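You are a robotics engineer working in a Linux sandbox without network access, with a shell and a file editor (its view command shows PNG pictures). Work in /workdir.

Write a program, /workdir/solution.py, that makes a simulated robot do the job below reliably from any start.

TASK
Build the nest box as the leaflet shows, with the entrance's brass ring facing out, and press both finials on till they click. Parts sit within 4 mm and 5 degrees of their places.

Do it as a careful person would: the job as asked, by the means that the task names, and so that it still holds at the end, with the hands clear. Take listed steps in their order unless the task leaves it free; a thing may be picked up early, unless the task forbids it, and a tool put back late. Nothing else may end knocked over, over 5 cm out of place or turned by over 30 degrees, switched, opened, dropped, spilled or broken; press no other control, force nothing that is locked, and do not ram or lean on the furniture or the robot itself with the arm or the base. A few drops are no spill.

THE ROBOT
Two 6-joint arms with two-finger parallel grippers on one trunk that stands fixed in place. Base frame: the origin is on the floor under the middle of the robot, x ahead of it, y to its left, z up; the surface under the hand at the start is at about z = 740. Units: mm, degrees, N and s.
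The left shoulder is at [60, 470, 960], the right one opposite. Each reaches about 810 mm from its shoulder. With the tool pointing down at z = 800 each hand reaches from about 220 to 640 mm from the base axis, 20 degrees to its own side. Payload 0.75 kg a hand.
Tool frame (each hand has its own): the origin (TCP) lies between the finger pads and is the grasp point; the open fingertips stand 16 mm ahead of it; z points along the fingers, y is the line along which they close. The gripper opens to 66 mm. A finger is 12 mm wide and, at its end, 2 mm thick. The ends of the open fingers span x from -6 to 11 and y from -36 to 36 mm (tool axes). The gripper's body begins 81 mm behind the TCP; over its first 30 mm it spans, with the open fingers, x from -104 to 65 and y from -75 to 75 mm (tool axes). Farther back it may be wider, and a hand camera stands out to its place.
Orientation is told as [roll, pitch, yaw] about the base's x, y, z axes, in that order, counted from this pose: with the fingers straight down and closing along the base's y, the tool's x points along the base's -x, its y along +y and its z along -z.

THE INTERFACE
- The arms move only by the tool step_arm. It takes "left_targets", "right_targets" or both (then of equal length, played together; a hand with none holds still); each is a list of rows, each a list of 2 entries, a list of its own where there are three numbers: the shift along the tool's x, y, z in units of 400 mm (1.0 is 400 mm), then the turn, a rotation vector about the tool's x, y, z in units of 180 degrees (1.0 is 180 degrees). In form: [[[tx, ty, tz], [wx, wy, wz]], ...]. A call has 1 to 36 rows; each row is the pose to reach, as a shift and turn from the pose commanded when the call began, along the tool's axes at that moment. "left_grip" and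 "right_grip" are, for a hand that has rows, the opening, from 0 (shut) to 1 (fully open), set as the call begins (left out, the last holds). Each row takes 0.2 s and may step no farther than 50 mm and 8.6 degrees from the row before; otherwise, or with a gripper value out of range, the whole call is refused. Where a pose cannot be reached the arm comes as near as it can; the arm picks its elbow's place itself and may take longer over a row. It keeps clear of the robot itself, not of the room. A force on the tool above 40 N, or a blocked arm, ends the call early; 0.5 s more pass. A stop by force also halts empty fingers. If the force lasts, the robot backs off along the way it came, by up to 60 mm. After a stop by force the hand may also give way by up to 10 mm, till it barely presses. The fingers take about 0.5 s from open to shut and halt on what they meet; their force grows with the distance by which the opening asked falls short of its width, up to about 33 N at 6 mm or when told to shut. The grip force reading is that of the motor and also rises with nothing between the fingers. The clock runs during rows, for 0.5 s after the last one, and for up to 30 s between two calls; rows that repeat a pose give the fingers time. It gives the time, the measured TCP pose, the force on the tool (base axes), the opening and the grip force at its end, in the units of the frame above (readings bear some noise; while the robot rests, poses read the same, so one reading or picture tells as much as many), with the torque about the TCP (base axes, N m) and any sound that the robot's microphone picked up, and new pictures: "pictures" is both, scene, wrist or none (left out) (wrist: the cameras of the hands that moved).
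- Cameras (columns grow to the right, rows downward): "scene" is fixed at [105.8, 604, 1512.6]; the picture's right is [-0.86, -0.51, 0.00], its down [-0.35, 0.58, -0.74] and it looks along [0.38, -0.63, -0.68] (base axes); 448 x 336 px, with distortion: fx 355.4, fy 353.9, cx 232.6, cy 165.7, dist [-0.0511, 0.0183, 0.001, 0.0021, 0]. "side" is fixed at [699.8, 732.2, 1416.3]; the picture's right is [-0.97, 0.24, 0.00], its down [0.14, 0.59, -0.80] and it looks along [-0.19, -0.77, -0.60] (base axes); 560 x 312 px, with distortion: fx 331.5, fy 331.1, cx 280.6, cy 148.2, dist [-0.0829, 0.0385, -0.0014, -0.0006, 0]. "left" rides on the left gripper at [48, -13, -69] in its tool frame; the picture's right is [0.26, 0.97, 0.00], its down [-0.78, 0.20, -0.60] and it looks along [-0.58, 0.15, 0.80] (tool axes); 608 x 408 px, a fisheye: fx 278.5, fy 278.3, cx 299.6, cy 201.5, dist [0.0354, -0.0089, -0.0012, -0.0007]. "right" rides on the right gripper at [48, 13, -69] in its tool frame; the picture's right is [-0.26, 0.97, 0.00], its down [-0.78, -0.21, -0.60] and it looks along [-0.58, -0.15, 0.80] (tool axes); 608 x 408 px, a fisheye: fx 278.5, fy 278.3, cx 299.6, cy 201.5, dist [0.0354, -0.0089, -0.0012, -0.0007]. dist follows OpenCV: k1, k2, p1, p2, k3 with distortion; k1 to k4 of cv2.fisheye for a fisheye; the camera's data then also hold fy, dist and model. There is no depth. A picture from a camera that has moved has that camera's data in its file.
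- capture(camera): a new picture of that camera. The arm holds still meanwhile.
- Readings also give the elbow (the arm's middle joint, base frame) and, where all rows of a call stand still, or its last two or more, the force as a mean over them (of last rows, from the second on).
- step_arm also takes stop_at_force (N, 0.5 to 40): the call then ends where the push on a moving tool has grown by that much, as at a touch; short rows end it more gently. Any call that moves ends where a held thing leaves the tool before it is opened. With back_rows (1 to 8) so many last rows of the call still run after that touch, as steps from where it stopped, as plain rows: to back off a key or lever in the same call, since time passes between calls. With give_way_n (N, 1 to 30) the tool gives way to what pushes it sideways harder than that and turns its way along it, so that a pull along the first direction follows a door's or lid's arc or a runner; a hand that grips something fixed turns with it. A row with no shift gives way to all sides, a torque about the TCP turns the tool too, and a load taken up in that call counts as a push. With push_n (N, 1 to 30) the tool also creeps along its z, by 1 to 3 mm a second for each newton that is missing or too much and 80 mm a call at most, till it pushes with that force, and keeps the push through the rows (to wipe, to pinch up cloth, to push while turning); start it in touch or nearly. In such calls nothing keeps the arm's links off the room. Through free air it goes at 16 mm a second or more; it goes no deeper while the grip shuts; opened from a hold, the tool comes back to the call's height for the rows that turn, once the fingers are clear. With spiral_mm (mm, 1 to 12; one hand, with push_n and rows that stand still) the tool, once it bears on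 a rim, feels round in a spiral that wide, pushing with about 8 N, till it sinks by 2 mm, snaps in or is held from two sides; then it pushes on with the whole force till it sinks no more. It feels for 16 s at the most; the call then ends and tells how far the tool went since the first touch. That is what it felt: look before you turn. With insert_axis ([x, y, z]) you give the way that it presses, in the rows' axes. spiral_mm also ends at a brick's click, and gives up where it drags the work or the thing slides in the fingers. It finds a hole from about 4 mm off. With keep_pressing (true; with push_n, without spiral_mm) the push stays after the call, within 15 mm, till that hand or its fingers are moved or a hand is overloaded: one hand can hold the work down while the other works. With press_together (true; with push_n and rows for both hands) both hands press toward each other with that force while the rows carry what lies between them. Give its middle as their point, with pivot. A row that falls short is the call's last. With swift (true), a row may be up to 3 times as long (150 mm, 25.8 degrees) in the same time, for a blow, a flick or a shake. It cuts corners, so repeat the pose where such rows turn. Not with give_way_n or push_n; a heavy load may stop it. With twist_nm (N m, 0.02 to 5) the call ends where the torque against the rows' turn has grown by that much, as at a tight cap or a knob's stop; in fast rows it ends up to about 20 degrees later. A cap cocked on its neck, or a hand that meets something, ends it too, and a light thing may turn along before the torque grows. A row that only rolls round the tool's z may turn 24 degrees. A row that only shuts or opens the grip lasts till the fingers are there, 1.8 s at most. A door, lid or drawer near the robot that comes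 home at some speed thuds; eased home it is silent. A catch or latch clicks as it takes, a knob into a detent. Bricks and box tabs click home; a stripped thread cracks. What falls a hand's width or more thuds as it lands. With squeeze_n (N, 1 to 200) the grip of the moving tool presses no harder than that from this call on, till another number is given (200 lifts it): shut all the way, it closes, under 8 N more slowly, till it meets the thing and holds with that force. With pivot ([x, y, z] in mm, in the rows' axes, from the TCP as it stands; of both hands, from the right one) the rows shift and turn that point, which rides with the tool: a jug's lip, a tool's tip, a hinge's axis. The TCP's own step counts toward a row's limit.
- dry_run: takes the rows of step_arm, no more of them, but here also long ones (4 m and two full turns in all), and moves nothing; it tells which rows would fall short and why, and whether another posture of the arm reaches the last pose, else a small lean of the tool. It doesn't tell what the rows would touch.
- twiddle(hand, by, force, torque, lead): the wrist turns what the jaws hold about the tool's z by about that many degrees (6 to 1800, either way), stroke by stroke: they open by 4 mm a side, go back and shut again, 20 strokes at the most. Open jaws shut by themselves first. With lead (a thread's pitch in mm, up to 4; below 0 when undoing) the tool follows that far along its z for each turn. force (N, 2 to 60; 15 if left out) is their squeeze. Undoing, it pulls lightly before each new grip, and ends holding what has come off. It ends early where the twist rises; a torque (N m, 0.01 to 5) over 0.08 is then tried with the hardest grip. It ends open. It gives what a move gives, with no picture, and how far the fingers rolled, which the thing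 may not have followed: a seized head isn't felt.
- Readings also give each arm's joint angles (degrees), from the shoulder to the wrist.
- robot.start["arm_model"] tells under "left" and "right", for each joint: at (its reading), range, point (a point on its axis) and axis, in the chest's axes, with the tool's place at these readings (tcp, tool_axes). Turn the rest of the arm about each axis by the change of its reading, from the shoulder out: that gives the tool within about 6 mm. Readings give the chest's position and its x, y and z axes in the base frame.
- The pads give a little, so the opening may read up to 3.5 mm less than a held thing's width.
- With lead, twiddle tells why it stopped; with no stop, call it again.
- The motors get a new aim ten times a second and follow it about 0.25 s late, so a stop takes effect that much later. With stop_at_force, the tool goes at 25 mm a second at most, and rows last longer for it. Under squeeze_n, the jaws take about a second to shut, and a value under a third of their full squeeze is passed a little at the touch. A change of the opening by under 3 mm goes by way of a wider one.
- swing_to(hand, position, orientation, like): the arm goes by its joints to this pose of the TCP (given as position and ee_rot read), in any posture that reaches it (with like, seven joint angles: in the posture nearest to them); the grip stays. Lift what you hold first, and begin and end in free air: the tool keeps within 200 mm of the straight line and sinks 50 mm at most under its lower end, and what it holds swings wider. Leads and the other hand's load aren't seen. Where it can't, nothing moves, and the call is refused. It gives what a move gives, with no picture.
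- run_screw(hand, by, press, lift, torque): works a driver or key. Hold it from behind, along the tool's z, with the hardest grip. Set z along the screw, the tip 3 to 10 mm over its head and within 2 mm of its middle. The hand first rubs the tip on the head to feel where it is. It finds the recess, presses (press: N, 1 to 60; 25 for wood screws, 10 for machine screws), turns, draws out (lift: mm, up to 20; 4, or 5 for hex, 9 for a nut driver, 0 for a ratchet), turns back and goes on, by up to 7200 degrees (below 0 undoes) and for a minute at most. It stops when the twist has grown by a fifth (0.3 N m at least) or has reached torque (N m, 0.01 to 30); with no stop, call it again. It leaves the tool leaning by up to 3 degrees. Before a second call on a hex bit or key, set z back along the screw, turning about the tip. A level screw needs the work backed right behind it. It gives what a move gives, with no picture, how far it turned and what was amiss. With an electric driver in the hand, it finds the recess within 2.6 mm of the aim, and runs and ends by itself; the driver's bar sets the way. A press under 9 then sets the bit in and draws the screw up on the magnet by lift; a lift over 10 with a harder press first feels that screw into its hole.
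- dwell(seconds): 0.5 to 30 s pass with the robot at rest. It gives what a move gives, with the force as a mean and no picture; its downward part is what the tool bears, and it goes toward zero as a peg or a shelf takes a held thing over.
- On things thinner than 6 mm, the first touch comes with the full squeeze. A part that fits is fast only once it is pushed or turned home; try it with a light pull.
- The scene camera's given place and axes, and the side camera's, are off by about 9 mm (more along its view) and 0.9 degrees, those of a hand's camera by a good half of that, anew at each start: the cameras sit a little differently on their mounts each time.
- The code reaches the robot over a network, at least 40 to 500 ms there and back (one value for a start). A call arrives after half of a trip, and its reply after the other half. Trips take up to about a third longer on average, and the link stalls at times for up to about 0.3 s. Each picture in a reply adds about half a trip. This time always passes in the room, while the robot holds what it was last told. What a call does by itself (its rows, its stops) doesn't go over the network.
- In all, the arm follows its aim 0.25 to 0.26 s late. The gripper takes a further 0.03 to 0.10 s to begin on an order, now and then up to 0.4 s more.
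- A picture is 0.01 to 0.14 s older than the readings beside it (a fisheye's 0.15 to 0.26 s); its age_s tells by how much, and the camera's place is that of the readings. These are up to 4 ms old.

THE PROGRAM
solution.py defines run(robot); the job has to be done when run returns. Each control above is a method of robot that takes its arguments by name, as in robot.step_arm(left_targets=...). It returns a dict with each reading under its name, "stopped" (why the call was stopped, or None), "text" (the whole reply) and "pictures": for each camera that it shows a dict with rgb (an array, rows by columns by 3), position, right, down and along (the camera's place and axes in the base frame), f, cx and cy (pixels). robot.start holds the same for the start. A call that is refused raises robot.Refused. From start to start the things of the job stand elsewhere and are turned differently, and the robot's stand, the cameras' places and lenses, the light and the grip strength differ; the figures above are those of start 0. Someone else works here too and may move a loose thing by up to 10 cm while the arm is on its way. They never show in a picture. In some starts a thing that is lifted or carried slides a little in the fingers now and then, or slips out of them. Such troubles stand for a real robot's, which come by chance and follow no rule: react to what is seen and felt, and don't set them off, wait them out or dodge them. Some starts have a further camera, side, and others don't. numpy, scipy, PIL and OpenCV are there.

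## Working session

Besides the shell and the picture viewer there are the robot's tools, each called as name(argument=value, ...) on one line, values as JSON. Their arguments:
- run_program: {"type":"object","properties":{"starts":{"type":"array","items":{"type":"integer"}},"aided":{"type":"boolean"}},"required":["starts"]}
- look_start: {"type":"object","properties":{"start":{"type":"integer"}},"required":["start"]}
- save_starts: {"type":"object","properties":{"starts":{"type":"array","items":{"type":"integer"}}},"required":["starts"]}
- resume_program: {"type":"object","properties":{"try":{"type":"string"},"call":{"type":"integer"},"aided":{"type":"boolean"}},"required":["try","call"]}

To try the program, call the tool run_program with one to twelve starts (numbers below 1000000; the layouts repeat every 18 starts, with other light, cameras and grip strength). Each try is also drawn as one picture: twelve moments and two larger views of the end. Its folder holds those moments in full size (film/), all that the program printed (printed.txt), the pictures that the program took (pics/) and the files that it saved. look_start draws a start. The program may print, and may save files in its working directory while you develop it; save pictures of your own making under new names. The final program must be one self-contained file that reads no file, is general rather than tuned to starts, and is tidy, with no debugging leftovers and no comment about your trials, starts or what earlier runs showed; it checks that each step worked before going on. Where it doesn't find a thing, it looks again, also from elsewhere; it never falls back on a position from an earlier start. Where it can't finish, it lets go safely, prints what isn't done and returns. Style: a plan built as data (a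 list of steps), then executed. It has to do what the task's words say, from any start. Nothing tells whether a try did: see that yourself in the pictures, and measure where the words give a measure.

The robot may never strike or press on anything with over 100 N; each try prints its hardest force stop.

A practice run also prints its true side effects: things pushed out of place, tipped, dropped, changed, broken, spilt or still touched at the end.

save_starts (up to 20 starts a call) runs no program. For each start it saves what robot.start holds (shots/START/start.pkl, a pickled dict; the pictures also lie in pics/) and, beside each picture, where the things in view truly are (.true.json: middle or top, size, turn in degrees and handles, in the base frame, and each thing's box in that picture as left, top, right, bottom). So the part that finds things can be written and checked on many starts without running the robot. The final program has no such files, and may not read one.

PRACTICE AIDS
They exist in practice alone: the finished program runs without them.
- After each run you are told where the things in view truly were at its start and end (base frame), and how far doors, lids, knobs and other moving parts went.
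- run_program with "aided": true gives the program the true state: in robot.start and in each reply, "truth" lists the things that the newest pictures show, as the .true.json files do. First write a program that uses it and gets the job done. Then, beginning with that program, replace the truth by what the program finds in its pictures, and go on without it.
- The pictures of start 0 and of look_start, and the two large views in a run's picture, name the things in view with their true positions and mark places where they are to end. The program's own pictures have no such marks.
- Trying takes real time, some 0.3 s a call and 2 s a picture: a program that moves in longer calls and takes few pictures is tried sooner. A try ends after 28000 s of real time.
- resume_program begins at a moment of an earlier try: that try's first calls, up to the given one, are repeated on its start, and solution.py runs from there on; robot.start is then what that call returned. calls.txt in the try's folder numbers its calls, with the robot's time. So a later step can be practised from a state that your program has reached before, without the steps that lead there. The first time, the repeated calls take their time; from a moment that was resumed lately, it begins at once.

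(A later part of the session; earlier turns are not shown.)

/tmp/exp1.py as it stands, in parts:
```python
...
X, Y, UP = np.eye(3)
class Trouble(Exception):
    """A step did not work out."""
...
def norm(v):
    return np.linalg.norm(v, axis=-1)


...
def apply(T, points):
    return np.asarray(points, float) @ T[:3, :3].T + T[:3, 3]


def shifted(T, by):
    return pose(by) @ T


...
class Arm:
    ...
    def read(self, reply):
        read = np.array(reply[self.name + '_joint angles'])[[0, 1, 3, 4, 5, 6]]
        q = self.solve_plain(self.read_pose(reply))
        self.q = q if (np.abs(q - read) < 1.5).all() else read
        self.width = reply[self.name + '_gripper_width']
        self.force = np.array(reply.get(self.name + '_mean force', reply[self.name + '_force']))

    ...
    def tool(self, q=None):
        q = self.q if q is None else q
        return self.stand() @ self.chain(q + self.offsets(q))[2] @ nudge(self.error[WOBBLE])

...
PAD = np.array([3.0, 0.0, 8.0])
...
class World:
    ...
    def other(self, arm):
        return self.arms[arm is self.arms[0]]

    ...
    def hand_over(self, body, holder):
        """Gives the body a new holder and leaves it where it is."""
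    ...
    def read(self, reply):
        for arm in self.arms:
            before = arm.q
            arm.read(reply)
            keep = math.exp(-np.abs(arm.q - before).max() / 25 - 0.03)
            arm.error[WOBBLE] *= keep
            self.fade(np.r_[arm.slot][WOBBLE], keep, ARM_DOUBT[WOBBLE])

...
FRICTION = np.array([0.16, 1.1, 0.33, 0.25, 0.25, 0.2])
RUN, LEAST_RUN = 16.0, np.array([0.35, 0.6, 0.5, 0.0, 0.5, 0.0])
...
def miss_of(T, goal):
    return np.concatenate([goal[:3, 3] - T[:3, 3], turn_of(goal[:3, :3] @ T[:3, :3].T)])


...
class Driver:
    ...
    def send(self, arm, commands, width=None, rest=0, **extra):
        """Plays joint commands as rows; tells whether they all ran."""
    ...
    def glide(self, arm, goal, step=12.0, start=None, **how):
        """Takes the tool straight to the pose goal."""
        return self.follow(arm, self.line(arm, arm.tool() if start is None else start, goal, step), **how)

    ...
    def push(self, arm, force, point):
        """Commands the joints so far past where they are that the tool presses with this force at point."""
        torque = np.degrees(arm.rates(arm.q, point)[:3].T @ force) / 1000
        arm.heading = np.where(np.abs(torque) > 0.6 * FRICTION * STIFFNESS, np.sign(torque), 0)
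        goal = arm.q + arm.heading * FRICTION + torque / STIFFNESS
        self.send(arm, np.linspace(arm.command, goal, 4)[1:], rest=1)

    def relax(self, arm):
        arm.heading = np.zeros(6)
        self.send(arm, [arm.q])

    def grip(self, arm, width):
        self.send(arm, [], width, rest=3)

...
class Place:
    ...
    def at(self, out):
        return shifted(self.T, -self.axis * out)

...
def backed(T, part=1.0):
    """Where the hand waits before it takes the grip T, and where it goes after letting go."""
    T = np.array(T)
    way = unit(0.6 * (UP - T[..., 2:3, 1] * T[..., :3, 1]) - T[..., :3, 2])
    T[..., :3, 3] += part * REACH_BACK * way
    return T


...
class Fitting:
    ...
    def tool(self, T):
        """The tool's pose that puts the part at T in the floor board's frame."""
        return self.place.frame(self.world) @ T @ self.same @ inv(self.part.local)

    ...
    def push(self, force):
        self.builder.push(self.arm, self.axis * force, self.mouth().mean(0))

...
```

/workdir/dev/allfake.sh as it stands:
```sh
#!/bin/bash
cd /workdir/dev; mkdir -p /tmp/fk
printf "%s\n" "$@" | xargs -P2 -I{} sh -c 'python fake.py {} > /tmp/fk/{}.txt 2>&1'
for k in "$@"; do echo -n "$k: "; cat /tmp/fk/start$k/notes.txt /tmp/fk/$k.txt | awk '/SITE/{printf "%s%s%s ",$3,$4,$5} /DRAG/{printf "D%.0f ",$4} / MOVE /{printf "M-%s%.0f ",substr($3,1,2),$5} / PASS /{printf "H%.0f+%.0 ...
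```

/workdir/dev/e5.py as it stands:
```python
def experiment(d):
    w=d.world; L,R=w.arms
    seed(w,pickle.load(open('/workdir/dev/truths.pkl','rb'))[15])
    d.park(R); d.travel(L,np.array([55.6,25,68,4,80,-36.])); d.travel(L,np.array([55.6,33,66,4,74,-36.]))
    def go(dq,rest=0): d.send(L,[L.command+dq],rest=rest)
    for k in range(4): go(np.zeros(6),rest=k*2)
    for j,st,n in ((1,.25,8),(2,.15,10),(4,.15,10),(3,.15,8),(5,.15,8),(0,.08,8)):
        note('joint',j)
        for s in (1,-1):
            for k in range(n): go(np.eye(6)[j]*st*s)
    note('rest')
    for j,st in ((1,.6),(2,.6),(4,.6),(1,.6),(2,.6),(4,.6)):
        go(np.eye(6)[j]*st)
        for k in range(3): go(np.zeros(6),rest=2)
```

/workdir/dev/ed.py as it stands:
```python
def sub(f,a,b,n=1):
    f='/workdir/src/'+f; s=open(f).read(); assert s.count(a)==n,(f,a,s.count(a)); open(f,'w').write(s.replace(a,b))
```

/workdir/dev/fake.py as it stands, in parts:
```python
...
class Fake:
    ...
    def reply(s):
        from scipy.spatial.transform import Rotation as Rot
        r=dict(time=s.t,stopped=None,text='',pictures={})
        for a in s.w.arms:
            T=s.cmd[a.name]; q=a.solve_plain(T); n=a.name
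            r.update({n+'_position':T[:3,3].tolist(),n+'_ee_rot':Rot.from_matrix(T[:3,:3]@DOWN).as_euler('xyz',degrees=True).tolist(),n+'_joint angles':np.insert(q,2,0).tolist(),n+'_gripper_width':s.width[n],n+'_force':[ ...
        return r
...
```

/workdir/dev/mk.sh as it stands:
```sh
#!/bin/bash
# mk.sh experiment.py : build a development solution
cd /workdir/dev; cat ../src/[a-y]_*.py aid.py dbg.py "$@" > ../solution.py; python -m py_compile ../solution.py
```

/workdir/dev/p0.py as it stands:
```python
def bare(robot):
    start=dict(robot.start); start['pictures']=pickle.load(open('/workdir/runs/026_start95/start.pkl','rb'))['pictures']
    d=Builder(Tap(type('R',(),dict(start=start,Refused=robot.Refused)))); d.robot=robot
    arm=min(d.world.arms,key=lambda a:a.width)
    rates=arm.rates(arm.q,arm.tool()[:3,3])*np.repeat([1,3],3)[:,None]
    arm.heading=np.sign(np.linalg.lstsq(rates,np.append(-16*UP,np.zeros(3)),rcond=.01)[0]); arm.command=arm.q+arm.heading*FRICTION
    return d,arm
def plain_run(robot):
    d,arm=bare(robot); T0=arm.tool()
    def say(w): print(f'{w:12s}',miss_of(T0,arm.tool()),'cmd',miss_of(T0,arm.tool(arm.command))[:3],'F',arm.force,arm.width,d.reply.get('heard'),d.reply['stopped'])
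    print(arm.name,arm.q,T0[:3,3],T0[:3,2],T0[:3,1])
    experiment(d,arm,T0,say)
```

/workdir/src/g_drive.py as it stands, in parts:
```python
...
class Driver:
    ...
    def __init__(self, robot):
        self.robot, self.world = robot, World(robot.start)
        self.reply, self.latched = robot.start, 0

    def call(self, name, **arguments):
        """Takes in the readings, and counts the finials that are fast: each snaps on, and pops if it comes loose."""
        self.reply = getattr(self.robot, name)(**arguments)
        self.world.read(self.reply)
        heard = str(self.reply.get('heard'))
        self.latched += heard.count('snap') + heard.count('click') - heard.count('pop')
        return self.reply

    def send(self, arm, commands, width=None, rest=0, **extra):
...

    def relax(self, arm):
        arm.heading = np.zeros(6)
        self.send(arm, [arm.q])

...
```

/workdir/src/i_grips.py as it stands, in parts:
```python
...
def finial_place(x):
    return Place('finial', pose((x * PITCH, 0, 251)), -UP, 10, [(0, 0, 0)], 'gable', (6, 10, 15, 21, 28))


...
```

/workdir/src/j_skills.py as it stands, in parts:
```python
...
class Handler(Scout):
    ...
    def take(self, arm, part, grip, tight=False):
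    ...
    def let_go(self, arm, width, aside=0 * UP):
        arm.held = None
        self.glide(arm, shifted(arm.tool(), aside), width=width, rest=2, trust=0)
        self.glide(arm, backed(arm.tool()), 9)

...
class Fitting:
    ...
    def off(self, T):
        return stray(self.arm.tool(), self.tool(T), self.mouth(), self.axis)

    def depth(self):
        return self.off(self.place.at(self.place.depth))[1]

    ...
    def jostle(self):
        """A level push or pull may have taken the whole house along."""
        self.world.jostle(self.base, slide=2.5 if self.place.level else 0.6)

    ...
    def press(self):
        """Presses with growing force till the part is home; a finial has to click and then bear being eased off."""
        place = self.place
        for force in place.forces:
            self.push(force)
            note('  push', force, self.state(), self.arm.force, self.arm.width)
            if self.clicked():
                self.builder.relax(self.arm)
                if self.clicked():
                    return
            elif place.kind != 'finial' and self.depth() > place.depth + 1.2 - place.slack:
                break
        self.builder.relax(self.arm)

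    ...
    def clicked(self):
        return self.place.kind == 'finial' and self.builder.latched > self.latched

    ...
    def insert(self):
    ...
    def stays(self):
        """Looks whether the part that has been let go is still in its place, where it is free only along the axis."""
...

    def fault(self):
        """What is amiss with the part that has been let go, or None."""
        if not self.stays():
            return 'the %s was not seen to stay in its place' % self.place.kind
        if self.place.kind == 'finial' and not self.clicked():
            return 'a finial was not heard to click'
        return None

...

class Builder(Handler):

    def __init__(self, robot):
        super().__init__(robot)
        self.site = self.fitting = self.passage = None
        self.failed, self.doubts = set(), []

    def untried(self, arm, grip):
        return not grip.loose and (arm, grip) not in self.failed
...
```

View /tmp/m.png

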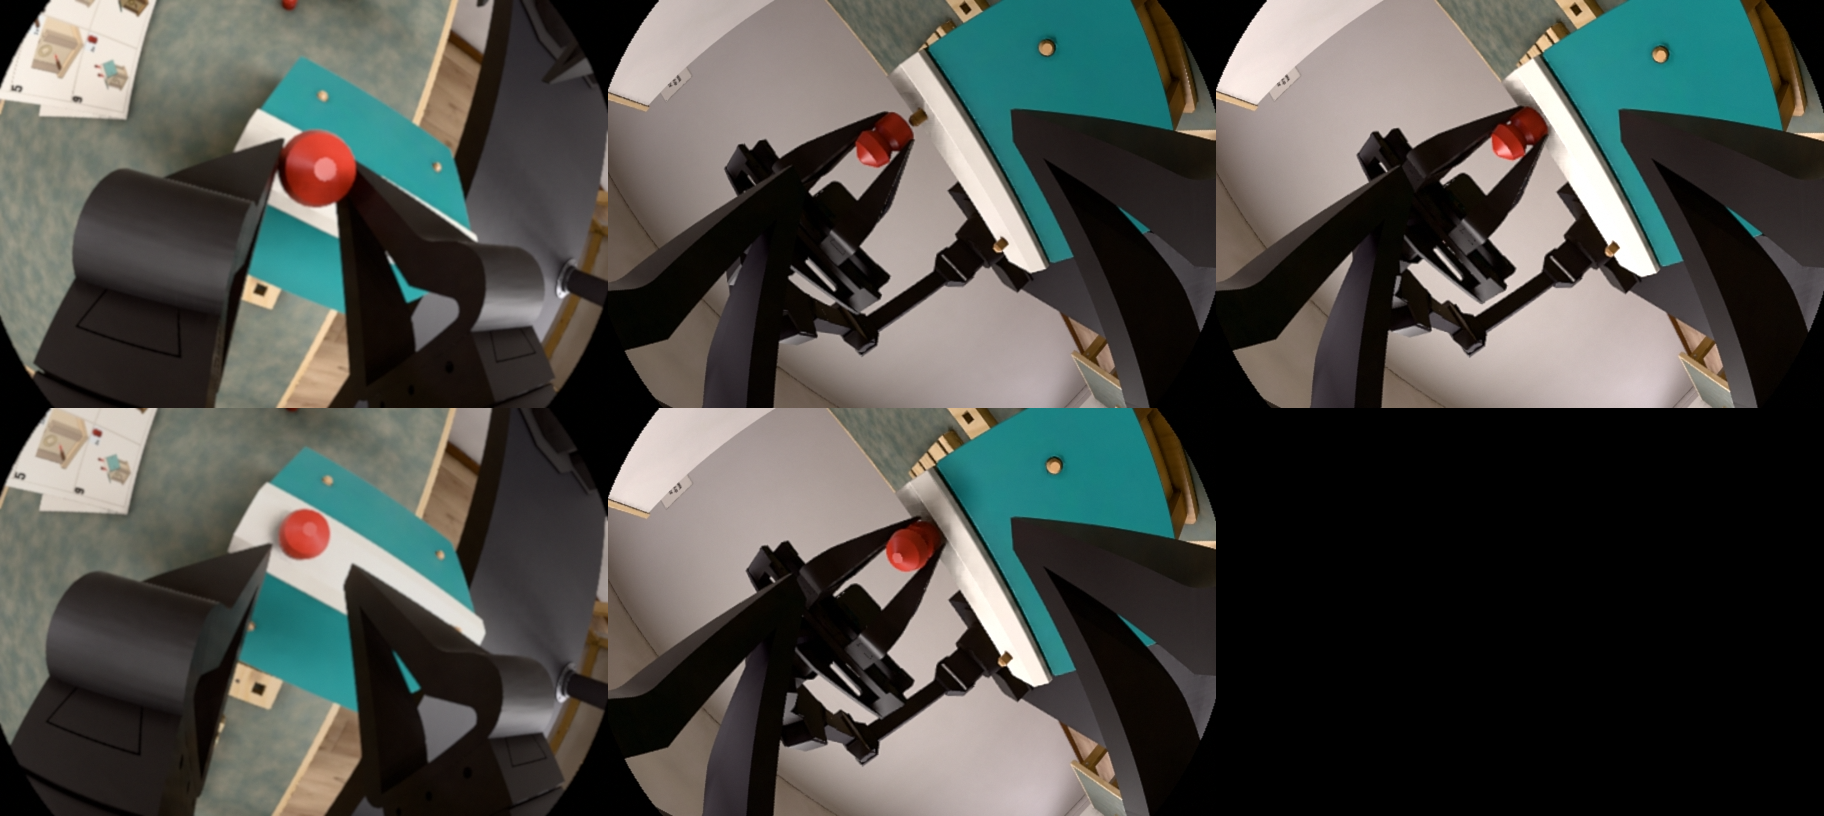

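```bash
cd /workdir/dev; cat > p1.py <<'EOF'
def experiment(d,arm,T0,say):
    start=shifted(T0,-4.5*UP); mouth=apply(start,PAD)-13*UP
    rates=arm.rates(arm.q,mouth)*np.repeat([1,3],3)[:,None]; wanted=np.append(-RUN*UP,np.zeros(3))
    way=np.linalg.lstsq(rates,wanted,rcond=.01)[0]; idle=np.abs(way)<LEAST_RUN
    aside=idle*np.sign(rates.T@wanted+[20,0,0,0,0,0]); way=np.linalg.lstsq(rates*~idle,wanted,rcond=.01)[0]
    print('heading',arm.heading,way,aside)
    arm.heading=np.where(idle,aside,np.sign(way)); arm.command=arm.q+arm.heading*FRICTION
    d.send(arm,[arm.command+way*k*13/16/3 for k in (1,2,3)]); say('enter')
    if np.abs(miss_of(T0,arm.tool())[:2]).max()>3.5: return
    d.send(arm,[arm.command+way*2.5/16]); say('glide')
    for f in (6,10,15,21):
        d.push(arm,-f*UP,mouth); say(f'push {f}'); 
        if d.reply.get('heard'): print(d.reply['text'][-200:])
        d.relax(arm); say('relax')
    r=d.robot.capture(camera=d.world.other(arm).name)
EOF
./mk.sh p0.py p1.py
```

```text
(no output)
```

resume_program(try="030_start137", call=526, aided=true)

```text
start 137: the program ran to its end; ended at 1329 s after 11 calls; force stops 0; side effects: nb ridge is still touched; nb finial1 is still touched; picture: runs/032_start137/film.png
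truly, at the start (base frame, mm): mortised floor board middle [458.0, 52.0, 749.0], turned 100.0 degrees; grooved post middle [377.0, 215.0, 828.0], turned -90.0 degrees; grooved post middle [443.0, 215.0, 828.0], turned 90.0 degrees; grooved post middle [508.0, 215.0, 828.0], turned 0.0 degrees; grooved post middle [572.0, 215.0, 828.0], turned -90.0 degrees; entrance wall middle [460.0, 305.0, 817.0], turned 0.0 degrees; plain wall middle [460.0, 355.0, 817.0], turned 0.0 degrees; plain wall middle [460.0, 405.0, 817.0], turned 0.0 degrees; plain wall middle [460.0, 455.0, 817.0], turned 0.0 degrees; walnut perch middle [355.0, -79.0, 746.0], turned -66.0 degrees; pine gable middle [443.0, -138.0, 791.0], turned -92.0 degrees; pine gable middle [589.0, -121.0, 791.0], turned -86.0 degrees; teal roof board middle [490.0, -285.0, 803.0], turned -3.0 degrees; teal roof board middle [490.0, -335.0, 803.0], turned -3.0 degrees; white ridge bar middle [325.0, -284.0, 751.0], turned 113.0 degrees; red finial middle [278.0, -36.0, 756.0], turned 121.0 degrees
truly, at the end (base frame, mm): mortised floor board middle [370.0, 47.0, 749.0], turned 86.0 degrees; grooved post middle [422.0, -13.0, 826.0], turned 86.0 degrees; grooved post middle [430.0, 99.0, 826.0], turned 176.0 degrees; grooved post middle [310.0, -6.0, 826.0], turned -4.0 degrees; grooved post middle [318.0, 107.0, 826.0], turned -94.0 degrees; plain wall middle [374.0, 103.0, 827.0], turned 176.0 degrees; plain wall middle [426.0, 43.0, 827.0], turned 86.0 degrees; plain wall middle [366.0, -9.0, 827.0], turned 176.0 degrees; walnut perch middle [301.0, 52.0, 817.0], turned -93.0 degrees; pine gable middle [427.0, 43.0, 949.0], turned -94.0 degrees; pine gable middle [314.0, 50.0, 950.0], turned 86.0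 degrees; teal roof board middle [366.0, -11.0, 933.0], turned 86.0 degrees; teal roof board middle [375.0, 104.0, 933.0], turned 86.0 degrees; white ridge bar middle [371.0, 46.0, 980.0], turned -4.0 degrees; red finial middle [427.0, 43.0, 1008.0], turned 164.0 degrees; red finial middle [511.0, -203.0, 756.0], turned -27.0 degrees
left [ 43.1  21.8  73.5  19.5  59.  138.8] [ 425.1   50.1 1018.9] [ 0.1 -0.5 -0.9] [-1.  -0.2 -0. ]
heading [-1.  1.  1.  1. -1. -1.] [ 0.   0.   3.1  0.7 -3.2 -1.2] [ 1.  1.  0. -0.  0. -0.]
enter        [  0.4   0.1 -13.1  -0.3  -0.3   0.2] cmd [ -1.8  -0.9 -25.2] F [ 4.  -2.4  7.4] 21.1 None None
glide        [  0.4  -1.2 -13.7  -0.7  -0.3   0.4] cmd [ -2.   -0.7 -27.7] F [ 8.9 -7.3 14.3] 21.1 None None
push 6       [  0.4  -0.3 -13.8  -0.7   0.    1. ] cmd [ -2.2   2.9 -44.1] F [-2.4  2.3 12. ] 21.1 snap None
.0, -392.8, 1239.7]
left joints allow a turn about the tool's z of: [310.0, -30.0]
chest position: [-0.0, 0.0, 959.9]
chest axes: [[1.0, 0.0, 0.0003], [0.0, 1.0, 0.0], [-0.0003, 0.0, 1.0]]
heard: snap
relax        [  0.3  -0.4 -13.5  -0.7   0.1   1. ] cmd [  0.4  -0.3 -13.8] F [ 3.4 -3.5  1.3] 21.1 pop None
push 10      [ -0.    0.1 -13.9  -0.8   0.2   1.3] cmd [ -3.9   5.8 -54.9] F [ 6.2 -5.7 23.9] 21.1 snap None
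.0, -392.8, 1239.7]
left joints allow a turn about the tool's z of: [310.0, -30.0]
chest position: [-0.0, 0.0, 959.9]
chest axes: [[1.0, 0.0, 0.0003], [0.0, 1.0, 0.0], [-0.0003, 0.0, 1.0]]
heard: snap
relax        [ -0.   -0.  -13.6  -0.9   0.2   1.3] cmd [ -0.    0.1 -13.9] F [-1.1  0.3 -0.5] 21.1 pop None
push 15      [ -0.4   0.4 -13.9  -0.7   0.5   1.5] cmd [ -6.4   9.1 -68.8] F [ 6.1 -7.  29. ] 21.1 snap None
.8, 1239.7]
left joints allow a turn about the tool's z of: [310.0, -30.0]
chest position: [-0.1, -0.1, 959.9]
chest axes: [[1.0, 0.0, 0.0003], [0.0, 1.0, 0.0001], [-0.0003, -0.0001, 1.0]]
heard: snap
relax        [ -0.1  -0.  -13.8  -0.9   0.5   1.7] cmd [ -0.4   0.4 -13.9] F [ 3.6 -4.5  2.9] 21.1 pop None
push 21      [ -0.4   0.6 -14.1  -0.9   0.8   2. ] cmd [ -9.4  12.9 -85.2] F [-0.2 -0.9 32.8] 21.0 snap None
.2, 1239.8]
left joints allow a turn about the tool's z of: [310.0, -30.0]
chest position: [-0.2, -0.1, 959.9]
chest axes: [[1.0, 0.0, 0.0004], [0.0, 1.0, 0.0001], [-0.0004, -0.0001, 1.0]]
heard: snap
relax        [ -0.1   0.1 -13.8  -1.    0.8   2.1] cmd [ -0.4   0.6 -14.1] F [ 2.5 -3.5  0.1] 21.0 pop None
real 78 cpu 1
```

```bash
cd /workdir/dev; python - <<'EOF'
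s=open('p1.py').read()
s=s[:s.index("    for f in (6,10")]+'''    d.push(arm,-6*UP,mouth); say('push 6')
    a,b=arm.command.copy(),arm.q.copy(); at=lambda t:a+(b-a)*t
    for lo,hi in ((0,.4),(.4,.7),(.7,1)):
        d.send(arm,[at(t) for t in np.linspace(lo,hi,4)[1:]]); say(f'ease {hi}')
    if d.latched<1:
        d.push(arm,-6*UP,mouth); say('push 6')
        d.send(arm,np.linspace(arm.command,arm.q+arm.heading*FRICTION,7)[1:]); say('light')
    if d.latched<1:
        d.push(arm,-6*UP,mouth); say('push 6')
    d.glide(arm,arm.tool(),width=30,rest=2,trust=0); say('open')
    d.glide(arm,backed(arm.tool()),9); say('back'); print(d.latched)
'''
open('p2.py','w').write(s)
EOF
./mk.sh p0.py p2.py
```

```text
(no output)
```

resume_program(try="030_start137", call=526, aided=true)

```text
start 137: the program ran to its end; ended at 1326 s after 8 calls; force stops 0; side effects: none; picture: runs/033_start137/film.png
truly, at the start (base frame, mm): mortised floor board middle [458.0, 52.0, 749.0], turned 100.0 degrees; grooved post middle [377.0, 215.0, 828.0], turned -90.0 degrees; grooved post middle [443.0, 215.0, 828.0], turned 90.0 degrees; grooved post middle [508.0, 215.0, 828.0], turned 0.0 degrees; grooved post middle [572.0, 215.0, 828.0], turned -90.0 degrees; entrance wall middle [460.0, 305.0, 817.0], turned 0.0 degrees; plain wall middle [460.0, 355.0, 817.0], turned 0.0 degrees; plain wall middle [460.0, 405.0, 817.0], turned 0.0 degrees; plain wall middle [460.0, 455.0, 817.0], turned 0.0 degrees; walnut perch middle [355.0, -79.0, 746.0], turned -66.0 degrees; pine gable middle [443.0, -138.0, 791.0], turned -92.0 degrees; pine gable middle [589.0, -121.0, 791.0], turned -86.0 degrees; teal roof board middle [490.0, -285.0, 803.0], turned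 -3.0 degrees; teal roof board middle [490.0, -335.0, 803.0], turned -3.0 degrees; white ridge bar middle [325.0, -284.0, 751.0], turned 113.0 degrees; red finial middle [278.0, -36.0, 756.0], turned 121.0 degrees
truly, at the end (base frame, mm): mortised floor board middle [370.0, 47.0, 749.0], turned 86.0 degrees; grooved post middle [422.0, -13.0, 826.0], turned 86.0 degrees; grooved post middle [430.0, 99.0, 826.0], turned 176.0 degrees; grooved post middle [310.0, -5.0, 826.0], turned -4.0 degrees; grooved post middle [318.0, 107.0, 826.0], turned -94.0 degrees; plain wall middle [374.0, 103.0, 827.0], turned 176.0 degrees; plain wall middle [426.0, 43.0, 827.0], turned 86.0 degrees; plain wall middle [366.0, -9.0, 827.0], turned 176.0 degrees; walnut perch middle [301.0, 52.0, 817.0], turned -93.0 degrees; pine gable middle [426.0, 42.0, 950.0], turned -94.0 degrees; pine gable middle [314.0, 51.0, 950.0], turned 86.0 degrees; teal roof board middle [366.0, -11.0, 933.0], turned 86.0 degrees; teal roof board middle [374.0, 104.0, 933.0], turned 86.0 degrees; white ridge bar middle [370.0, 46.0, 980.0], turned -4.0 degrees; red finial middle [427.0, 42.0, 1008.0], turned 162.0 degrees; red finial middle [511.0, -203.0, 756.0], turned -27.0 degrees
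left [ 43.1  21.8  73.5  19.5  59.  138.8] [ 425.1   50.1 1018.9] [ 0.1 -0.5 -0.9] [-1.  -0.2 -0. ]
heading [-1.  1.  1.  1. -1. -1.] [ 0.   0.   3.1  0.7 -3.2 -1.2] [ 1.  1.  0. -0.  0. -0.]
enter        [  0.4   0.1 -13.1  -0.3  -0.3   0.2] cmd [ -1.8  -0.9 -25.2] F [ 4.  -2.4  7.4] 21.1 None None
glide        [  0.5  -1.3 -13.7  -0.7  -0.3   0.4] cmd [ -2.   -0.7 -27.7] F [ 9.3 -8.  13.9] 21.1 None None
push 6       [  0.3  -0.3 -13.8  -0.7   0.    0.9] cmd [ -2.1   2.8 -44.1] F [-2.4  2.2 11.9] 21.1 snap None
ease 0.4     [ -0.   -0.2 -13.7  -0.6   0.1   0.9] cmd [ -1.    1.4 -32. ] F [-1.3  1.8  8.4] 21.1 None None
ease 0.7     [  0.7  -0.4 -13.6  -0.7  -0.1   0.9] cmd [ -0.3   0.5 -22.9] F [ 7.6 -5.1  8.1] 21.1 None None
ease 1       [  0.6  -0.4 -13.3  -0.6  -0.    1.1] cmd [  0.3  -0.3 -13.8] F [-6.4  5.4 -3.9] 21.1 None None
open         [  2.1   0.5 -13.1  -0.6  -0.2   1.4] cmd [ -0.    0.9 -26.7] F [0.4 0.8 4.6] 29.8 None None
back         [-2.8 17.8 32.  -0.4 -0.4  1.5] cmd [-2.5 20.2 44.3] F [ 2.9 -4.3 -6.3] 29.7 None None
1
real 50 cpu 1
```

```bash
cd /workdir/dev; python - <<'EOF'
from ed import sub
sub('g_drive.py','''    def relax(self, arm):''','''    def ease(self, arm):
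        """Takes a push back to a light touch, so slowly that the tool does not rebound."""
        self.send(arm, np.linspace(arm.command, arm.q + arm.heading * FRICTION, 9)[1:])

    def relax(self, arm):''')
sub('j_skills.py','''            if self.clicked():
                self.builder.relax(self.arm)
''','''            if self.clicked():
                self.builder.ease(self.arm)
''')
sub('i_grips.py','(6, 10, 15, 21, 28)','(6, 10, 15, 21)')
s=open('p1.py').read()
s=s[:s.index("    for f in (6,10")]+'''    for f in (6,15):
        d.push(arm,-f*UP,mouth); say(f'push {f}'); d.ease(arm); say('ease')
    d.let_go(arm,30); say('back'); print(d.latched)
'''
open('p3.py','w').write(s)
EOF
./mk.sh p0.py p3.py
```

```text
(no output)
```

resume_program(try="030_start137", call=526, aided=true)

```text
start 137: the program ran to its end; ended at 1329 s after 8 calls; force stops 0; side effects: none; picture: runs/034_start137/film.png
truly, at the start (base frame, mm): mortised floor board middle [458.0, 52.0, 749.0], turned 100.0 degrees; grooved post middle [377.0, 215.0, 828.0], turned -90.0 degrees; grooved post middle [443.0, 215.0, 828.0], turned 90.0 degrees; grooved post middle [508.0, 215.0, 828.0], turned 0.0 degrees; grooved post middle [572.0, 215.0, 828.0], turned -90.0 degrees; entrance wall middle [460.0, 305.0, 817.0], turned 0.0 degrees; plain wall middle [460.0, 355.0, 817.0], turned 0.0 degrees; plain wall middle [460.0, 405.0, 817.0], turned 0.0 degrees; plain wall middle [460.0, 455.0, 817.0], turned 0.0 degrees; walnut perch middle [355.0, -79.0, 746.0], turned -66.0 degrees; pine gable middle [443.0, -138.0, 791.0], turned -92.0 degrees; pine gable middle [589.0, -121.0, 791.0], turned -86.0 degrees; teal roof board middle [490.0, -285.0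, 803.0], turned -3.0 degrees; teal roof board middle [490.0, -335.0, 803.0], turned -3.0 degrees; white ridge bar middle [325.0, -284.0, 751.0], turned 113.0 degrees; red finial middle [278.0, -36.0, 756.0], turned 121.0 degrees
truly, at the end (base frame, mm): mortised floor board middle [370.0, 47.0, 749.0], turned 86.0 degrees; grooved post middle [422.0, -13.0, 826.0], turned 86.0 degrees; grooved post middle [430.0, 99.0, 826.0], turned 176.0 degrees; grooved post middle [310.0, -6.0, 826.0], turned -4.0 degrees; grooved post middle [318.0, 107.0, 826.0], turned -94.0 degrees; plain wall middle [374.0, 103.0, 827.0], turned 176.0 degrees; plain wall middle [426.0, 43.0, 827.0], turned 86.0 degrees; plain wall middle [366.0, -9.0, 827.0], turned 176.0 degrees; walnut perch middle [301.0, 52.0, 817.0], turned -93.0 degrees; pine gable middle [426.0, 42.0, 950.0], turned -94.0 degrees; pine gable middle [314.0, 50.0, 950.0], turned 86.0 degrees; teal roof board middle [366.0, -11.0, 933.0], turned 86.0 degrees; teal roof board middle [374.0, 104.0, 933.0], turned 86.0 degrees; white ridge bar middle [370.0, 46.0, 980.0], turned -4.0 degrees; red finial middle [426.0, 42.0, 1008.0], turned 163.0 degrees; red finial middle [511.0, -203.0, 756.0], turned -27.0 degrees
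left [ 43.1  21.8  73.5  19.5  59.  138.8] [ 425.1   50.1 1018.9] [ 0.1 -0.5 -0.9] [-1.  -0.2 -0. ]
heading [-1.  1.  1.  1. -1. -1.] [ 0.   0.   3.1  0.7 -3.2 -1.2] [ 1.  1.  0. -0.  0. -0.]
enter        [  0.4   0.1 -13.1  -0.3  -0.3   0.2] cmd [ -1.8  -0.9 -25.2] F [ 4.  -2.4  7.4] 21.1 None None
glide        [  0.5  -1.3 -13.7  -0.7  -0.3   0.4] cmd [ -2.   -0.7 -27.7] F [ 9.3 -8.  13.9] 21.1 None None
push 6       [  0.3  -0.5 -13.8  -0.7  -0.1   0.8] cmd [ -2.1   2.8 -44.1] F [-2.3  2.6 11.8] 21.1 snap None
ease         [  0.4  -0.4 -13.7  -0.6   0.    0.9] cmd [ -0.3   0.8 -27.2] F [ 5.7 -3.9  9. ] 21.1 None None
push 15      [  0.2   0.  -13.9  -0.7   0.2   1.2] cmd [ -5.9   8.7 -68.9] F [ 6.9 -5.6 30. ] 21.1 None None
ease         [  0.2  -0.1 -13.6  -0.6   0.3   1.5] cmd [ -0.4   1.3 -27.3] F [ 2.3 -2.5  8.4] 21.1 pop None
back         [-4.1 17.9 31.9 -0.8  0.2  2.2] cmd [-3.7 20.3 44.1] F [ 0.4 -3.  -7.6] 29.7 None None
1
real 74 cpu 1
```

```bash
cd /workdir/dev; cat ../runs/034_start137/notes.txt; grep -n "def travel_length" -A3 ../src/*.py; python - <<'EOF'
from ed import sub
sub('g_drive.py','''        """Takes a push back to a light touch, so slowly that the tool does not rebound."""
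        self.send(arm, np.linspace(arm.command, arm.q + arm.heading * FRICTION, 9)[1:])
''','''        """Takes a push slowly back to a light touch."""
        goal = arm.q + arm.heading * FRICTION
        count = 2 + int(norm(miss_of(arm.tool(arm.command), arm.tool(goal))[:3]) / 2)
        self.send(arm, np.linspace(arm.command, goal, count)[1:])
''')
sub('i_grips.py','(6, 10, 15, 21)','(6, 7, 10, 15, 21)')
s=open('p1.py').read()
s=s[:s.index("    for f in (6,10")]+'''    for f in (6,7,15):
        d.push(arm,-f*UP,mouth); say(f'push {f}'); d.ease(arm); say('ease')
    d.glide(arm,arm.tool(),width=30,rest=2,trust=0); say('open')
    d.glide(arm,backed(arm.tool()),9); say('back'); print(d.latched)
'''
open('p3.py','w').write(s)
EOF
./mk.sh p0.py p3.py
```

```text
3   ! None {'heard': 'snap'}
6   ! None {'heard': 'pop'}
7   ! None {'heard': 'snap'}
8 KEPT last time 1329.2
../src/f_paths.py:106:def travel_length(change):
../src/f_paths.py-107-    """About how far the hand's outermost point goes with this change of the joints."""
../src/f_paths.py-108-    return norm(change * LEVER) * 1.2
../src/f_paths.py-109-
```

resume_program(try="030_start137", call=526, aided=true)

```text
start 137: the program ran to its end; ended at 1337 s after 10 calls; force stops 0; side effects: none; picture: runs/035_start137/film.png
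truly, at the start (base frame, mm): mortised floor board middle [458.0, 52.0, 749.0], turned 100.0 degrees; grooved post middle [377.0, 215.0, 828.0], turned -90.0 degrees; grooved post middle [443.0, 215.0, 828.0], turned 90.0 degrees; grooved post middle [508.0, 215.0, 828.0], turned 0.0 degrees; grooved post middle [572.0, 215.0, 828.0], turned -90.0 degrees; entrance wall middle [460.0, 305.0, 817.0], turned 0.0 degrees; plain wall middle [460.0, 355.0, 817.0], turned 0.0 degrees; plain wall middle [460.0, 405.0, 817.0], turned 0.0 degrees; plain wall middle [460.0, 455.0, 817.0], turned 0.0 degrees; walnut perch middle [355.0, -79.0, 746.0], turned -66.0 degrees; pine gable middle [443.0, -138.0, 791.0], turned -92.0 degrees; pine gable middle [589.0, -121.0, 791.0], turned -86.0 degrees; teal roof board middle [490.0, -285.0, 803.0], turned -3.0 degrees; teal roof board middle [490.0, -335.0, 803.0], turned -3.0 degrees; white ridge bar middle [325.0, -284.0, 751.0], turned 113.0 degrees; red finial middle [278.0, -36.0, 756.0], turned 121.0 degrees
truly, at the end (base frame, mm): mortised floor board middle [370.0, 47.0, 749.0], turned 86.0 degrees; grooved post middle [422.0, -13.0, 826.0], turned 86.0 degrees; grooved post middle [430.0, 99.0, 826.0], turned 176.0 degrees; grooved post middle [310.0, -6.0, 826.0], turned -4.0 degrees; grooved post middle [318.0, 107.0, 826.0], turned -94.0 degrees; plain wall middle [374.0, 103.0, 827.0], turned 176.0 degrees; plain wall middle [426.0, 43.0, 827.0], turned 86.0 degrees; plain wall middle [366.0, -9.0, 827.0], turned 176.0 degrees; walnut perch middle [300.0, 52.0, 817.0], turned -93.0 degrees; pine gable middle [426.0, 42.0, 950.0], turned -94.0 degrees; pine gable middle [314.0, 50.0, 950.0], turned 86.0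 degrees; teal roof board middle [366.0, -11.0, 933.0], turned 86.0 degrees; teal roof board middle [374.0, 104.0, 933.0], turned 86.0 degrees; white ridge bar middle [370.0, 46.0, 980.0], turned -4.0 degrees; red finial middle [426.0, 42.0, 1008.0], turned 163.0 degrees; red finial middle [511.0, -203.0, 756.0], turned -27.0 degrees
left [ 43.1  21.8  73.5  19.5  59.  138.8] [ 425.1   50.1 1018.9] [ 0.1 -0.5 -0.9] [-1.  -0.2 -0. ]
heading [-1.  1.  1.  1. -1. -1.] [ 0.   0.   3.1  0.7 -3.2 -1.2] [ 1.  1.  0. -0.  0. -0.]
enter        [  0.4  -0.  -13.1  -0.3  -0.4   0.1] cmd [ -1.8  -0.9 -25.2] F [ 3.9 -2.4  7.4] 21.1 None None
glide        [  0.3  -1.  -13.7  -0.7  -0.3   0.3] cmd [ -2.   -0.7 -27.7] F [ 7.  -6.  14.4] 21.1 snap None
push 6       [ -0.    0.1 -13.7  -0.5  -0.1   0.6] cmd [ -2.3   3.1 -44. ] F [-8.2  6.9  8.5] 21.1 None None
ease         [  0.1  -0.1 -13.7  -0.4  -0.1   0.9] cmd [ -0.6   1.4 -27.1] F [0.6 2.1 7.1] 21.1 pop None
push 7       [ -0.    0.  -13.8  -0.4  -0.    0.9] cmd [ -2.9   4.6 -46.8] F [ 3.1 -2.8 18.7] 21.1 snap None
ease         [ -0.1   0.1 -13.6  -0.3   0.1   1.2] cmd [ -0.6   1.3 -27.2] F [-4.9  3.6  3.4] 21.1 None None
push 15      [ -0.3   0.5 -13.8  -0.3   0.4   1.4] cmd [ -6.4   9.2 -68.7] F [ 7.2 -7.1 30.2] 21.1 None None
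ease         [ -0.5   0.1 -13.7  -0.3   0.6   1.9] cmd [ -0.9   1.8 -27.2] F [-1.3  1.3  5. ] 21.1 None None
open         [  0.7   0.5 -13.8  -0.5   0.7   2.5] cmd [ -1.1   1.4 -27.1] F [ 5.5 -3.9 10.2] 30.0 pop None
back         [-3.9 18.  30.7 -0.3  0.5  2.8] cmd [-3.6 20.3 43.1] F [ 0.6 -2.7 -7.3] 29.9 None None
0
real 97 cpu 1
```

```bash
cd /workdir/dev; cp ../bak/src25/*.py ../src/; python - <<'EOF'
from ed import sub
sub('i_grips.py','(6, 10, 15, 21, 28)','(6, 10, 15, 21)')
sub('j_skills.py','''        """Presses with growing force till the part is home; a finial has to click and then bear being eased off."""
''','''        """Presses with growing force till the part is home, which a finial tells by its click."""
''')
sub('j_skills.py','''            if self.clicked():
                self.builder.relax(self.arm)
                if self.clicked():
                    return
            elif place.kind != 'finial' and self.depth() > place.depth + 1.2 - place.slack:
''','''            if self.clicked() or (place.kind != 'finial' and self.depth() > place.depth + 1.2 - place.slack):
''')
s=open('../src/j_skills.py').read()
a=s[s.index("    def fault(self):"):s.index("class Builder(Handler)")]
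sub('j_skills.py',a,'''    def loose(self):
        return self.place.kind == 'finial' and not self.clicked()

    def put_in(self):
        """Takes the part anew if it has been let go, puts it in and lets go; tells whether it stays."""
        if not self.arm.held:
            self.builder.take(self.arm, self.part, self.grip, tight=True)
        self.insert()
        self.world.hand_over(self.part, self.base)
        self.builder.let_go(self.arm, self.grip.loosed, -self.axis * (3 if self.place.kind == 'roof' else 0))
        self.jostle()
        return self.stays()

    def run(self):
        """Fits the part; a finial is gripped and pressed anew for as long as it is not fast. A fault calls for one
        more run, and one that outlasts it is kept for the report."""
        self.runs += 1
        regripped = not self.arm.held
        for _ in range(3):
            if not self.put_in():
                fault = 'the %s was not seen to stay in its place' % self.place.kind
                break
            if not self.loose():
                return
        else:
            fault = 'a finial did not click, or came loose again'
        if not regripped:
            raise Trouble(fault)
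        self.builder.doubts.append(fault)


''')
s=open('p1.py').read()
s=s[:s.index("    for f in (6,10")]+'''    for k in range(4):
        if k: d.grip(arm,0); say('close')
        d.push(arm,-6*UP,mouth); say('push 6'); d.relax(arm); say('relax')
        d.glide(arm,arm.tool(),width=30,rest=2,trust=0); say('open'); print('latched',d.latched)
    d.glide(arm,backed(arm.tool()),9); say('back'); print(d.latched)
'''
open('p3.py','w').write(s)
EOF
./mk.sh p0.py p3.py; cat fake.py
```

```text
from lib import *
import lib, shutil
class Fake:
    """kinematics only; pictures are blank"""
    class Refused(Exception): pass
    def __init__(s,k):
        s.start=pickle.load(open(f'/workdir/shots/{k}/start.pkl','rb')); s.w=World(s.start); s.t=0
        s.cmd={a.name:a.read_pose(s.start) for a in s.w.arms}; s.width={a.name:66. for a in s.w.arms}; s.pics=0
    def reply(s):
        from scipy.spatial.transform import Rotation as Rot
        r=dict(time=s.t,stopped=None,text='',pictures={})
        for a in s.w.arms:
            T=s.cmd[a.name]; q=a.solve_plain(T); n=a.name
            r.update({n+'_position':T[:3,3].tolist(),n+'_ee_rot':Rot.from_matrix(T[:3,:3]@DOWN).as_euler('xyz',degrees=True).tolist(),n+'_joint angles':np.insert(q,2,0).tolist(),n+'_gripper_width':s.width[n],n+'_force':[0,0,0],n+'_finger_force':0})
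        return r
    def step_arm(s,**kw):
        for n in s.cmd:
            if n+'_targets' in kw:
                B=s.cmd[n]; assert 1<=len(kw[n+'_targets'])<=36
                for t,w in kw[n+'_targets']:
                    T=B@pose(np.array(t)*400,turn(np.array(w)*180)); d=twist_of(inv(s.cmd[n])@T); assert norm(d[:3])<50 and norm(d[3:])<8.6; s.cmd[n]=T; s.t+=.2
                if n+'_grip' in kw: s.width[n]=kw[n+'_grip']*66 or s.want
        s.t+=.8; return s.reply()
def setup(k,F):
    g={}; exec(compile(open('/workdir/solution.py').read(),'solution.py','exec'),g); g['FRICTION']*=0; g['STIFFNESS']*=1e4
    def look(d,arm,*q):
        F.pics+=1
        for b in d.world.bodies: b.marks=g["Marks"](1.,100,50.,50.)
        return True
    B=g['Builder']; B.look=look; B.audit=lambda *a:None; co=B.close_on
    def close_on(d,arm,part,grip,there=True): F.want=grip.width-1; co(d,arm,part,grip,there)
    B.close_on=close_on
    def survey(d):
        w=d.world; f=f'/workdir/dev/found{k}.pkl'; ts=truth_scene(pickle.load(open('/workdir/dev/truths.pkl','rb'))[k]); rnd=np.random.default_rng(int(os.environ.get('SEED',0)))
        x=[T for kind,T in ts if kind=='post rack'][0][0,3]-222; w.table=np.array([[x,-560],[x+600,-560],[x+600,650],[x,650]],np.float32)
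        if os.path.exists(f): ts=[t for t in ts if t[0]!='finial']+[t for t in pickle.load(open(f,'rb')) if t[0] in('finial','leaflet')]
        off=rnd.normal(size=3)*[5,5,0]*(os.environ.get('SEED','0')!='0'); w.table=w.table+off[:2].astype(np.float32)
        for kind,T in ts: w.add(kind,shifted(T,off),ON_TABLE)
        for p in w.of_kind('post'): w.hand_over(p,w.of_kind('post rack')[0])
        f=d.floor; f.local=pose(f.local[:3,3],rz((yaw_of(f.local)+45)%90-45))
        if len(w.of_kind('finial'))<2: del g['PLAN'][-2]
        for a in w.arms: d.park(a)
    g['PLAN'][0]=('survey',survey); return g
if __name__=='__main__':
    k=int(sys.argv[1]); D='/tmp/fk/start%d'%k; shutil.rmtree(D,True); os.makedirs(D); os.chdir(D); F=Fake(k)
    setup(k,F)['run'](F); print('pics',F.pics)
```

resume_program(try="030_start137", call=526, aided=true)

```text
start 137: the program ran to its end; ended at 1342 s after 18 calls; force stops 0; side effects: none; picture: runs/036_start137/film.png
truly, at the start (base frame, mm): mortised floor board middle [458.0, 52.0, 749.0], turned 100.0 degrees; grooved post middle [377.0, 215.0, 828.0], turned -90.0 degrees; grooved post middle [443.0, 215.0, 828.0], turned 90.0 degrees; grooved post middle [508.0, 215.0, 828.0], turned 0.0 degrees; grooved post middle [572.0, 215.0, 828.0], turned -90.0 degrees; entrance wall middle [460.0, 305.0, 817.0], turned 0.0 degrees; plain wall middle [460.0, 355.0, 817.0], turned 0.0 degrees; plain wall middle [460.0, 405.0, 817.0], turned 0.0 degrees; plain wall middle [460.0, 455.0, 817.0], turned 0.0 degrees; walnut perch middle [355.0, -79.0, 746.0], turned -66.0 degrees; pine gable middle [443.0, -138.0, 791.0], turned -92.0 degrees; pine gable middle [589.0, -121.0, 791.0], turned -86.0 degrees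; teal roof board middle [490.0, -285.0, 803.0], turned -3.0 degrees; teal roof board middle [490.0, -335.0, 803.0], turned -3.0 degrees; white ridge bar middle [325.0, -284.0, 751.0], turned 113.0 degrees; red finial middle [278.0, -36.0, 756.0], turned 121.0 degrees
truly, at the end (base frame, mm): mortised floor board middle [370.0, 47.0, 749.0], turned 86.0 degrees; grooved post middle [422.0, -13.0, 826.0], turned 86.0 degrees; grooved post middle [430.0, 99.0, 826.0], turned 176.0 degrees; grooved post middle [310.0, -6.0, 826.0], turned -4.0 degrees; grooved post middle [318.0, 107.0, 826.0], turned -94.0 degrees; plain wall middle [374.0, 103.0, 827.0], turned 176.0 degrees; plain wall middle [426.0, 43.0, 827.0], turned 86.0 degrees; plain wall middle [366.0, -9.0, 827.0], turned 176.0 degrees; walnut perch middle [301.0, 52.0, 817.0], turned -93.0 degrees; pine gable middle [426.0, 42.0, 950.0], turned -94.0 degrees; pine gable middle [314.0, 50.0, 950.0], turned 86.0 degrees; teal roof board middle [367.0, -11.0, 933.0], turned 86.0 degrees; teal roof board middle [375.0, 104.0, 933.0], turned 86.0 degrees; white ridge bar middle [370.0, 46.0, 980.0], turned -4.0 degrees; red finial middle [426.0, 42.0, 1008.0], turned 163.0 degrees; red finial middle [511.0, -203.0, 756.0], turned -27.0 degrees
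left [ 43.1  21.8  73.5  19.5  59.  138.8] [ 425.1   50.1 1018.9] [ 0.1 -0.5 -0.9] [-1.  -0.2 -0. ]
heading [-1.  1.  1.  1. -1. -1.] [ 0.   0.   3.1  0.7 -3.2 -1.2] [ 1.  1.  0. -0.  0. -0.]
enter        [  0.4  -0.  -13.1  -0.3  -0.4   0.1] cmd [ -1.8  -0.9 -25.2] F [ 3.9 -2.4  7.4] 21.1 None None
glide        [  0.3  -1.  -13.7  -0.7  -0.3   0.3] cmd [ -2.   -0.7 -27.7] F [ 7.  -6.  14.4] 21.1 snap None
push 6       [ -0.    0.1 -13.7  -0.5  -0.1   0.6] cmd [ -2.3   3.1 -44. ] F [-8.2  6.9  8.5] 21.1 None None
relax        [ -0.1  -0.1 -13.5  -0.5  -0.    0.6] cmd [ -0.    0.1 -13.7] F [ 3.9 -4.1  1.1] 21.1 pop None
open         [  1.3   0.5 -13.1  -0.4  -0.4   0.8] cmd [ -0.1  -0.1 -13.5] F [ 4.8 -3.3  0.6] 30.0 snap None
latched 1
close        [  0.7  -0.1 -12.9  -0.7  -0.1   0.8] cmd [ -0.1  -0.1 -13.5] F [ 7.  -5.8  3.4] 21.2 None None
push 6       [  0.6   0.1 -13.1  -0.6  -0.    0.9] cmd [ -1.9   4.  -43.2] F [ 2.5 -2.8 16. ] 21.2 None None
relax        [  0.5  -0.1 -13.   -0.7  -0.1   0.9] cmd [  0.6   0.1 -13.1] F [-3.1  1.4 -0.7] 21.2 None None
open         [  0.8   0.2 -12.9  -0.6  -0.2   1. ] cmd [  0.5  -0.1 -13. ] F [-5.6  5.3 -4.9] 30.1 None None
latched 1
close        [  0.7  -0.1 -12.6  -0.7  -0.1   1. ] cmd [  0.5  -0.1 -13. ] F [-4.1  3.1 -0.7] 21.3 None None
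push 6       [  0.7   0.  -12.9  -0.7  -0.1   1.1] cmd [ -1.9   4.  -42.9] F [ 7.2 -4.8 18.4] 21.1 None None
relax        [  0.8  -0.4 -12.7  -0.8  -0.3   1.3] cmd [  0.7   0.  -12.9] F [10.5 -8.8  6.2] 21.1 None None
open         [  2.6  -0.9 -13.   -1.   -0.7   1.6] cmd [  1.5  -0.8 -12.3] F [ 8.5 -6.5  3.8] 30.1 None None
latched 1
close        [  1.4  -1.3 -13.   -1.   -0.4   1.7] cmd [  1.5  -0.8 -12.3] F [ 3.8 -3.2  1.8] 21.0 None None
push 6       [  1.1  -1.2 -13.2  -1.   -0.3   1.8] cmd [ -1.2   2.8 -43.5] F [ 2.8 -2.6 15.3] 21.0 None None
relax        [  1.   -1.3 -13.2  -1.   -0.3   2. ] cmd [  1.1  -1.2 -13.2] F [ 6.2 -3.8  2.7] 21.0 None None
open         [  1.1  -0.5 -13.1  -0.9  -0.3   2. ] cmd [  1.   -1.3 -13.2] F [-5.9  5.7 -4.7] 29.9 None None
latched 1
back         [-3.1 16.4 32.  -0.8 -0.5  2.2] cmd [-3.  18.9 44.3] F [ 3.7 -4.4 -5.8] 30.3 None None
1
real 100 cpu 1
```

```bash
cd /workdir/dev; python - <<'EOF'
from ed import sub
sub('g_drive.py','self.reply, self.latched = robot.start, 0','self.reply, self.latched, self.pops = robot.start, 0, 0')
sub('g_drive.py','''heard.count('click') - heard.count('pop')
''','''heard.count('click') - heard.count('pop')
        self.pops += heard.count('pop')
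''')
sub('j_skills.py','''    def loose(self):
        return self.place.kind == 'finial' and not self.clicked()

''','')
sub('j_skills.py','''            if not self.put_in():
''','''            pops = self.builder.pops
            if not self.put_in():
''')
sub('j_skills.py','''            if not self.loose():
''','''            if self.place.kind != 'finial' or (self.clicked() and self.builder.pops == pops):
''')
sub('j_skills.py','''a finial is gripped and pressed anew for as long as it is not fast. A fault calls for one
        more run,''','''a finial is gripped and pressed anew till it has clicked and does not pop. A fault calls for
        one more run,''')
EOF
./mk.sh; timeout 150 ./allfake.sh 0; cat /tmp/fk/0.txt; grep -c DONE /tmp/fk/start0/notes.txt; cd ..; python dev/final.py; diff bak/final25.py solution.py
```

```text
0: [375.35.] M-pe0 D1 pL2 pL0 pL1 pL2 wL7 wL5 wL0 eL0 pR1 gR2 M-ga4 gR1 rR0 H1+3 H4+4 fR2 <343 TROUBLE a finial did not click, or came loose again> fR1 <423 TROUBLE a finial did not click, or came loose again> t 1131 cpu 18 pics 152
All parts are on, but: a finial did not click, or came loose again; a finial did not click, or came loose again; not both finials are fast
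real 18 cpu 18
pics 152
26
used once: ['__len__']
unused in firm {'arm'}
unused in anyhow {'arm', 'grip'}
unused in frame {'world'}
undefined: set()
2663 lines
1351c1351
<         self.reply, self.latched = robot.start, 0
---
>         self.reply, self.latched, self.pops = robot.start, 0, 0
1358a1359
>         self.pops += heard.count('pop')
1851c1852
<     return Place('finial', pose((x * PITCH, 0, 251)), -UP, 10, [(0, 0, 0)], 'gable', (6, 10, 15, 21, 28))
---
>     return Place('finial', pose((x * PITCH, 0, 251)), -UP, 10, [(0, 0, 0)], 'gable', (6, 10, 15, 21))
2331c2332
<         """Presses with growing force till the part is home; a finial has to click and then bear being eased off."""
---
>         """Presses with growing force till the part is home, which a finial tells by its click."""
2335,2339c2336
<             if self.clicked():
<                 self.builder.relax(self.arm)
<                 if self.clicked():
<                     return
<             elif place.kind != 'finial' and self.depth() > place.depth + 1.2 - place.slack:
---
>             if self.clicked() or (place.kind != 'finial' and self.depth() > place.depth + 1.2 - place.slack):
2413,2425c2410,2412
<     def fault(self):
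<         """What is amiss with the part that has been let go, or None."""
<         if not self.stays():
<             return 'the %s was not seen to stay in its place' % self.place.kind
<         if self.place.kind == 'finial' and not self.clicked():
<             return 'a finial was not heard to click'
<         return None
< 
<     def run(self):
<         """Fits the part and lets go. A fault calls for a new grip; one that outlasts it is kept for the report."""
<         self.runs += 1
<         regripped = not self.arm.held
<         if regripped:
---
>     def put_in(self):
>         """Takes the part anew if it has been let go, puts it in and lets go; tells whether it stays."""
>         if not self.arm.held:
2431,2432c2418,2434
<         fault = self.fault()
<         if fault and not regripped:
---
>         return self.stays()
> 
>     def run(self):
>         """Fits the part; a finial is gripped and pressed anew till it has clicked and does not pop. A fault calls for
>         one more run, and one that outlasts it is kept for the report."""
>         self.runs += 1
>         regripped = not self.arm.held
>         for _ in range(3):
>             pops = self.builder.pops
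>             if not self.put_in():
>                 fault = 'the %s was not seen to stay in its place' % self.place.kind
>                 break
>             if self.place.kind != 'finial' or (self.clicked() and self.builder.pops == pops):
>                 return
>         else:
>             fault = 'a finial did not click, or came loose again'
>         if not regripped:
2434,2435c2436
<         if fault:
<             self.builder.doubts.append(fault)
---
>         self.builder.doubts.append(fault)
```

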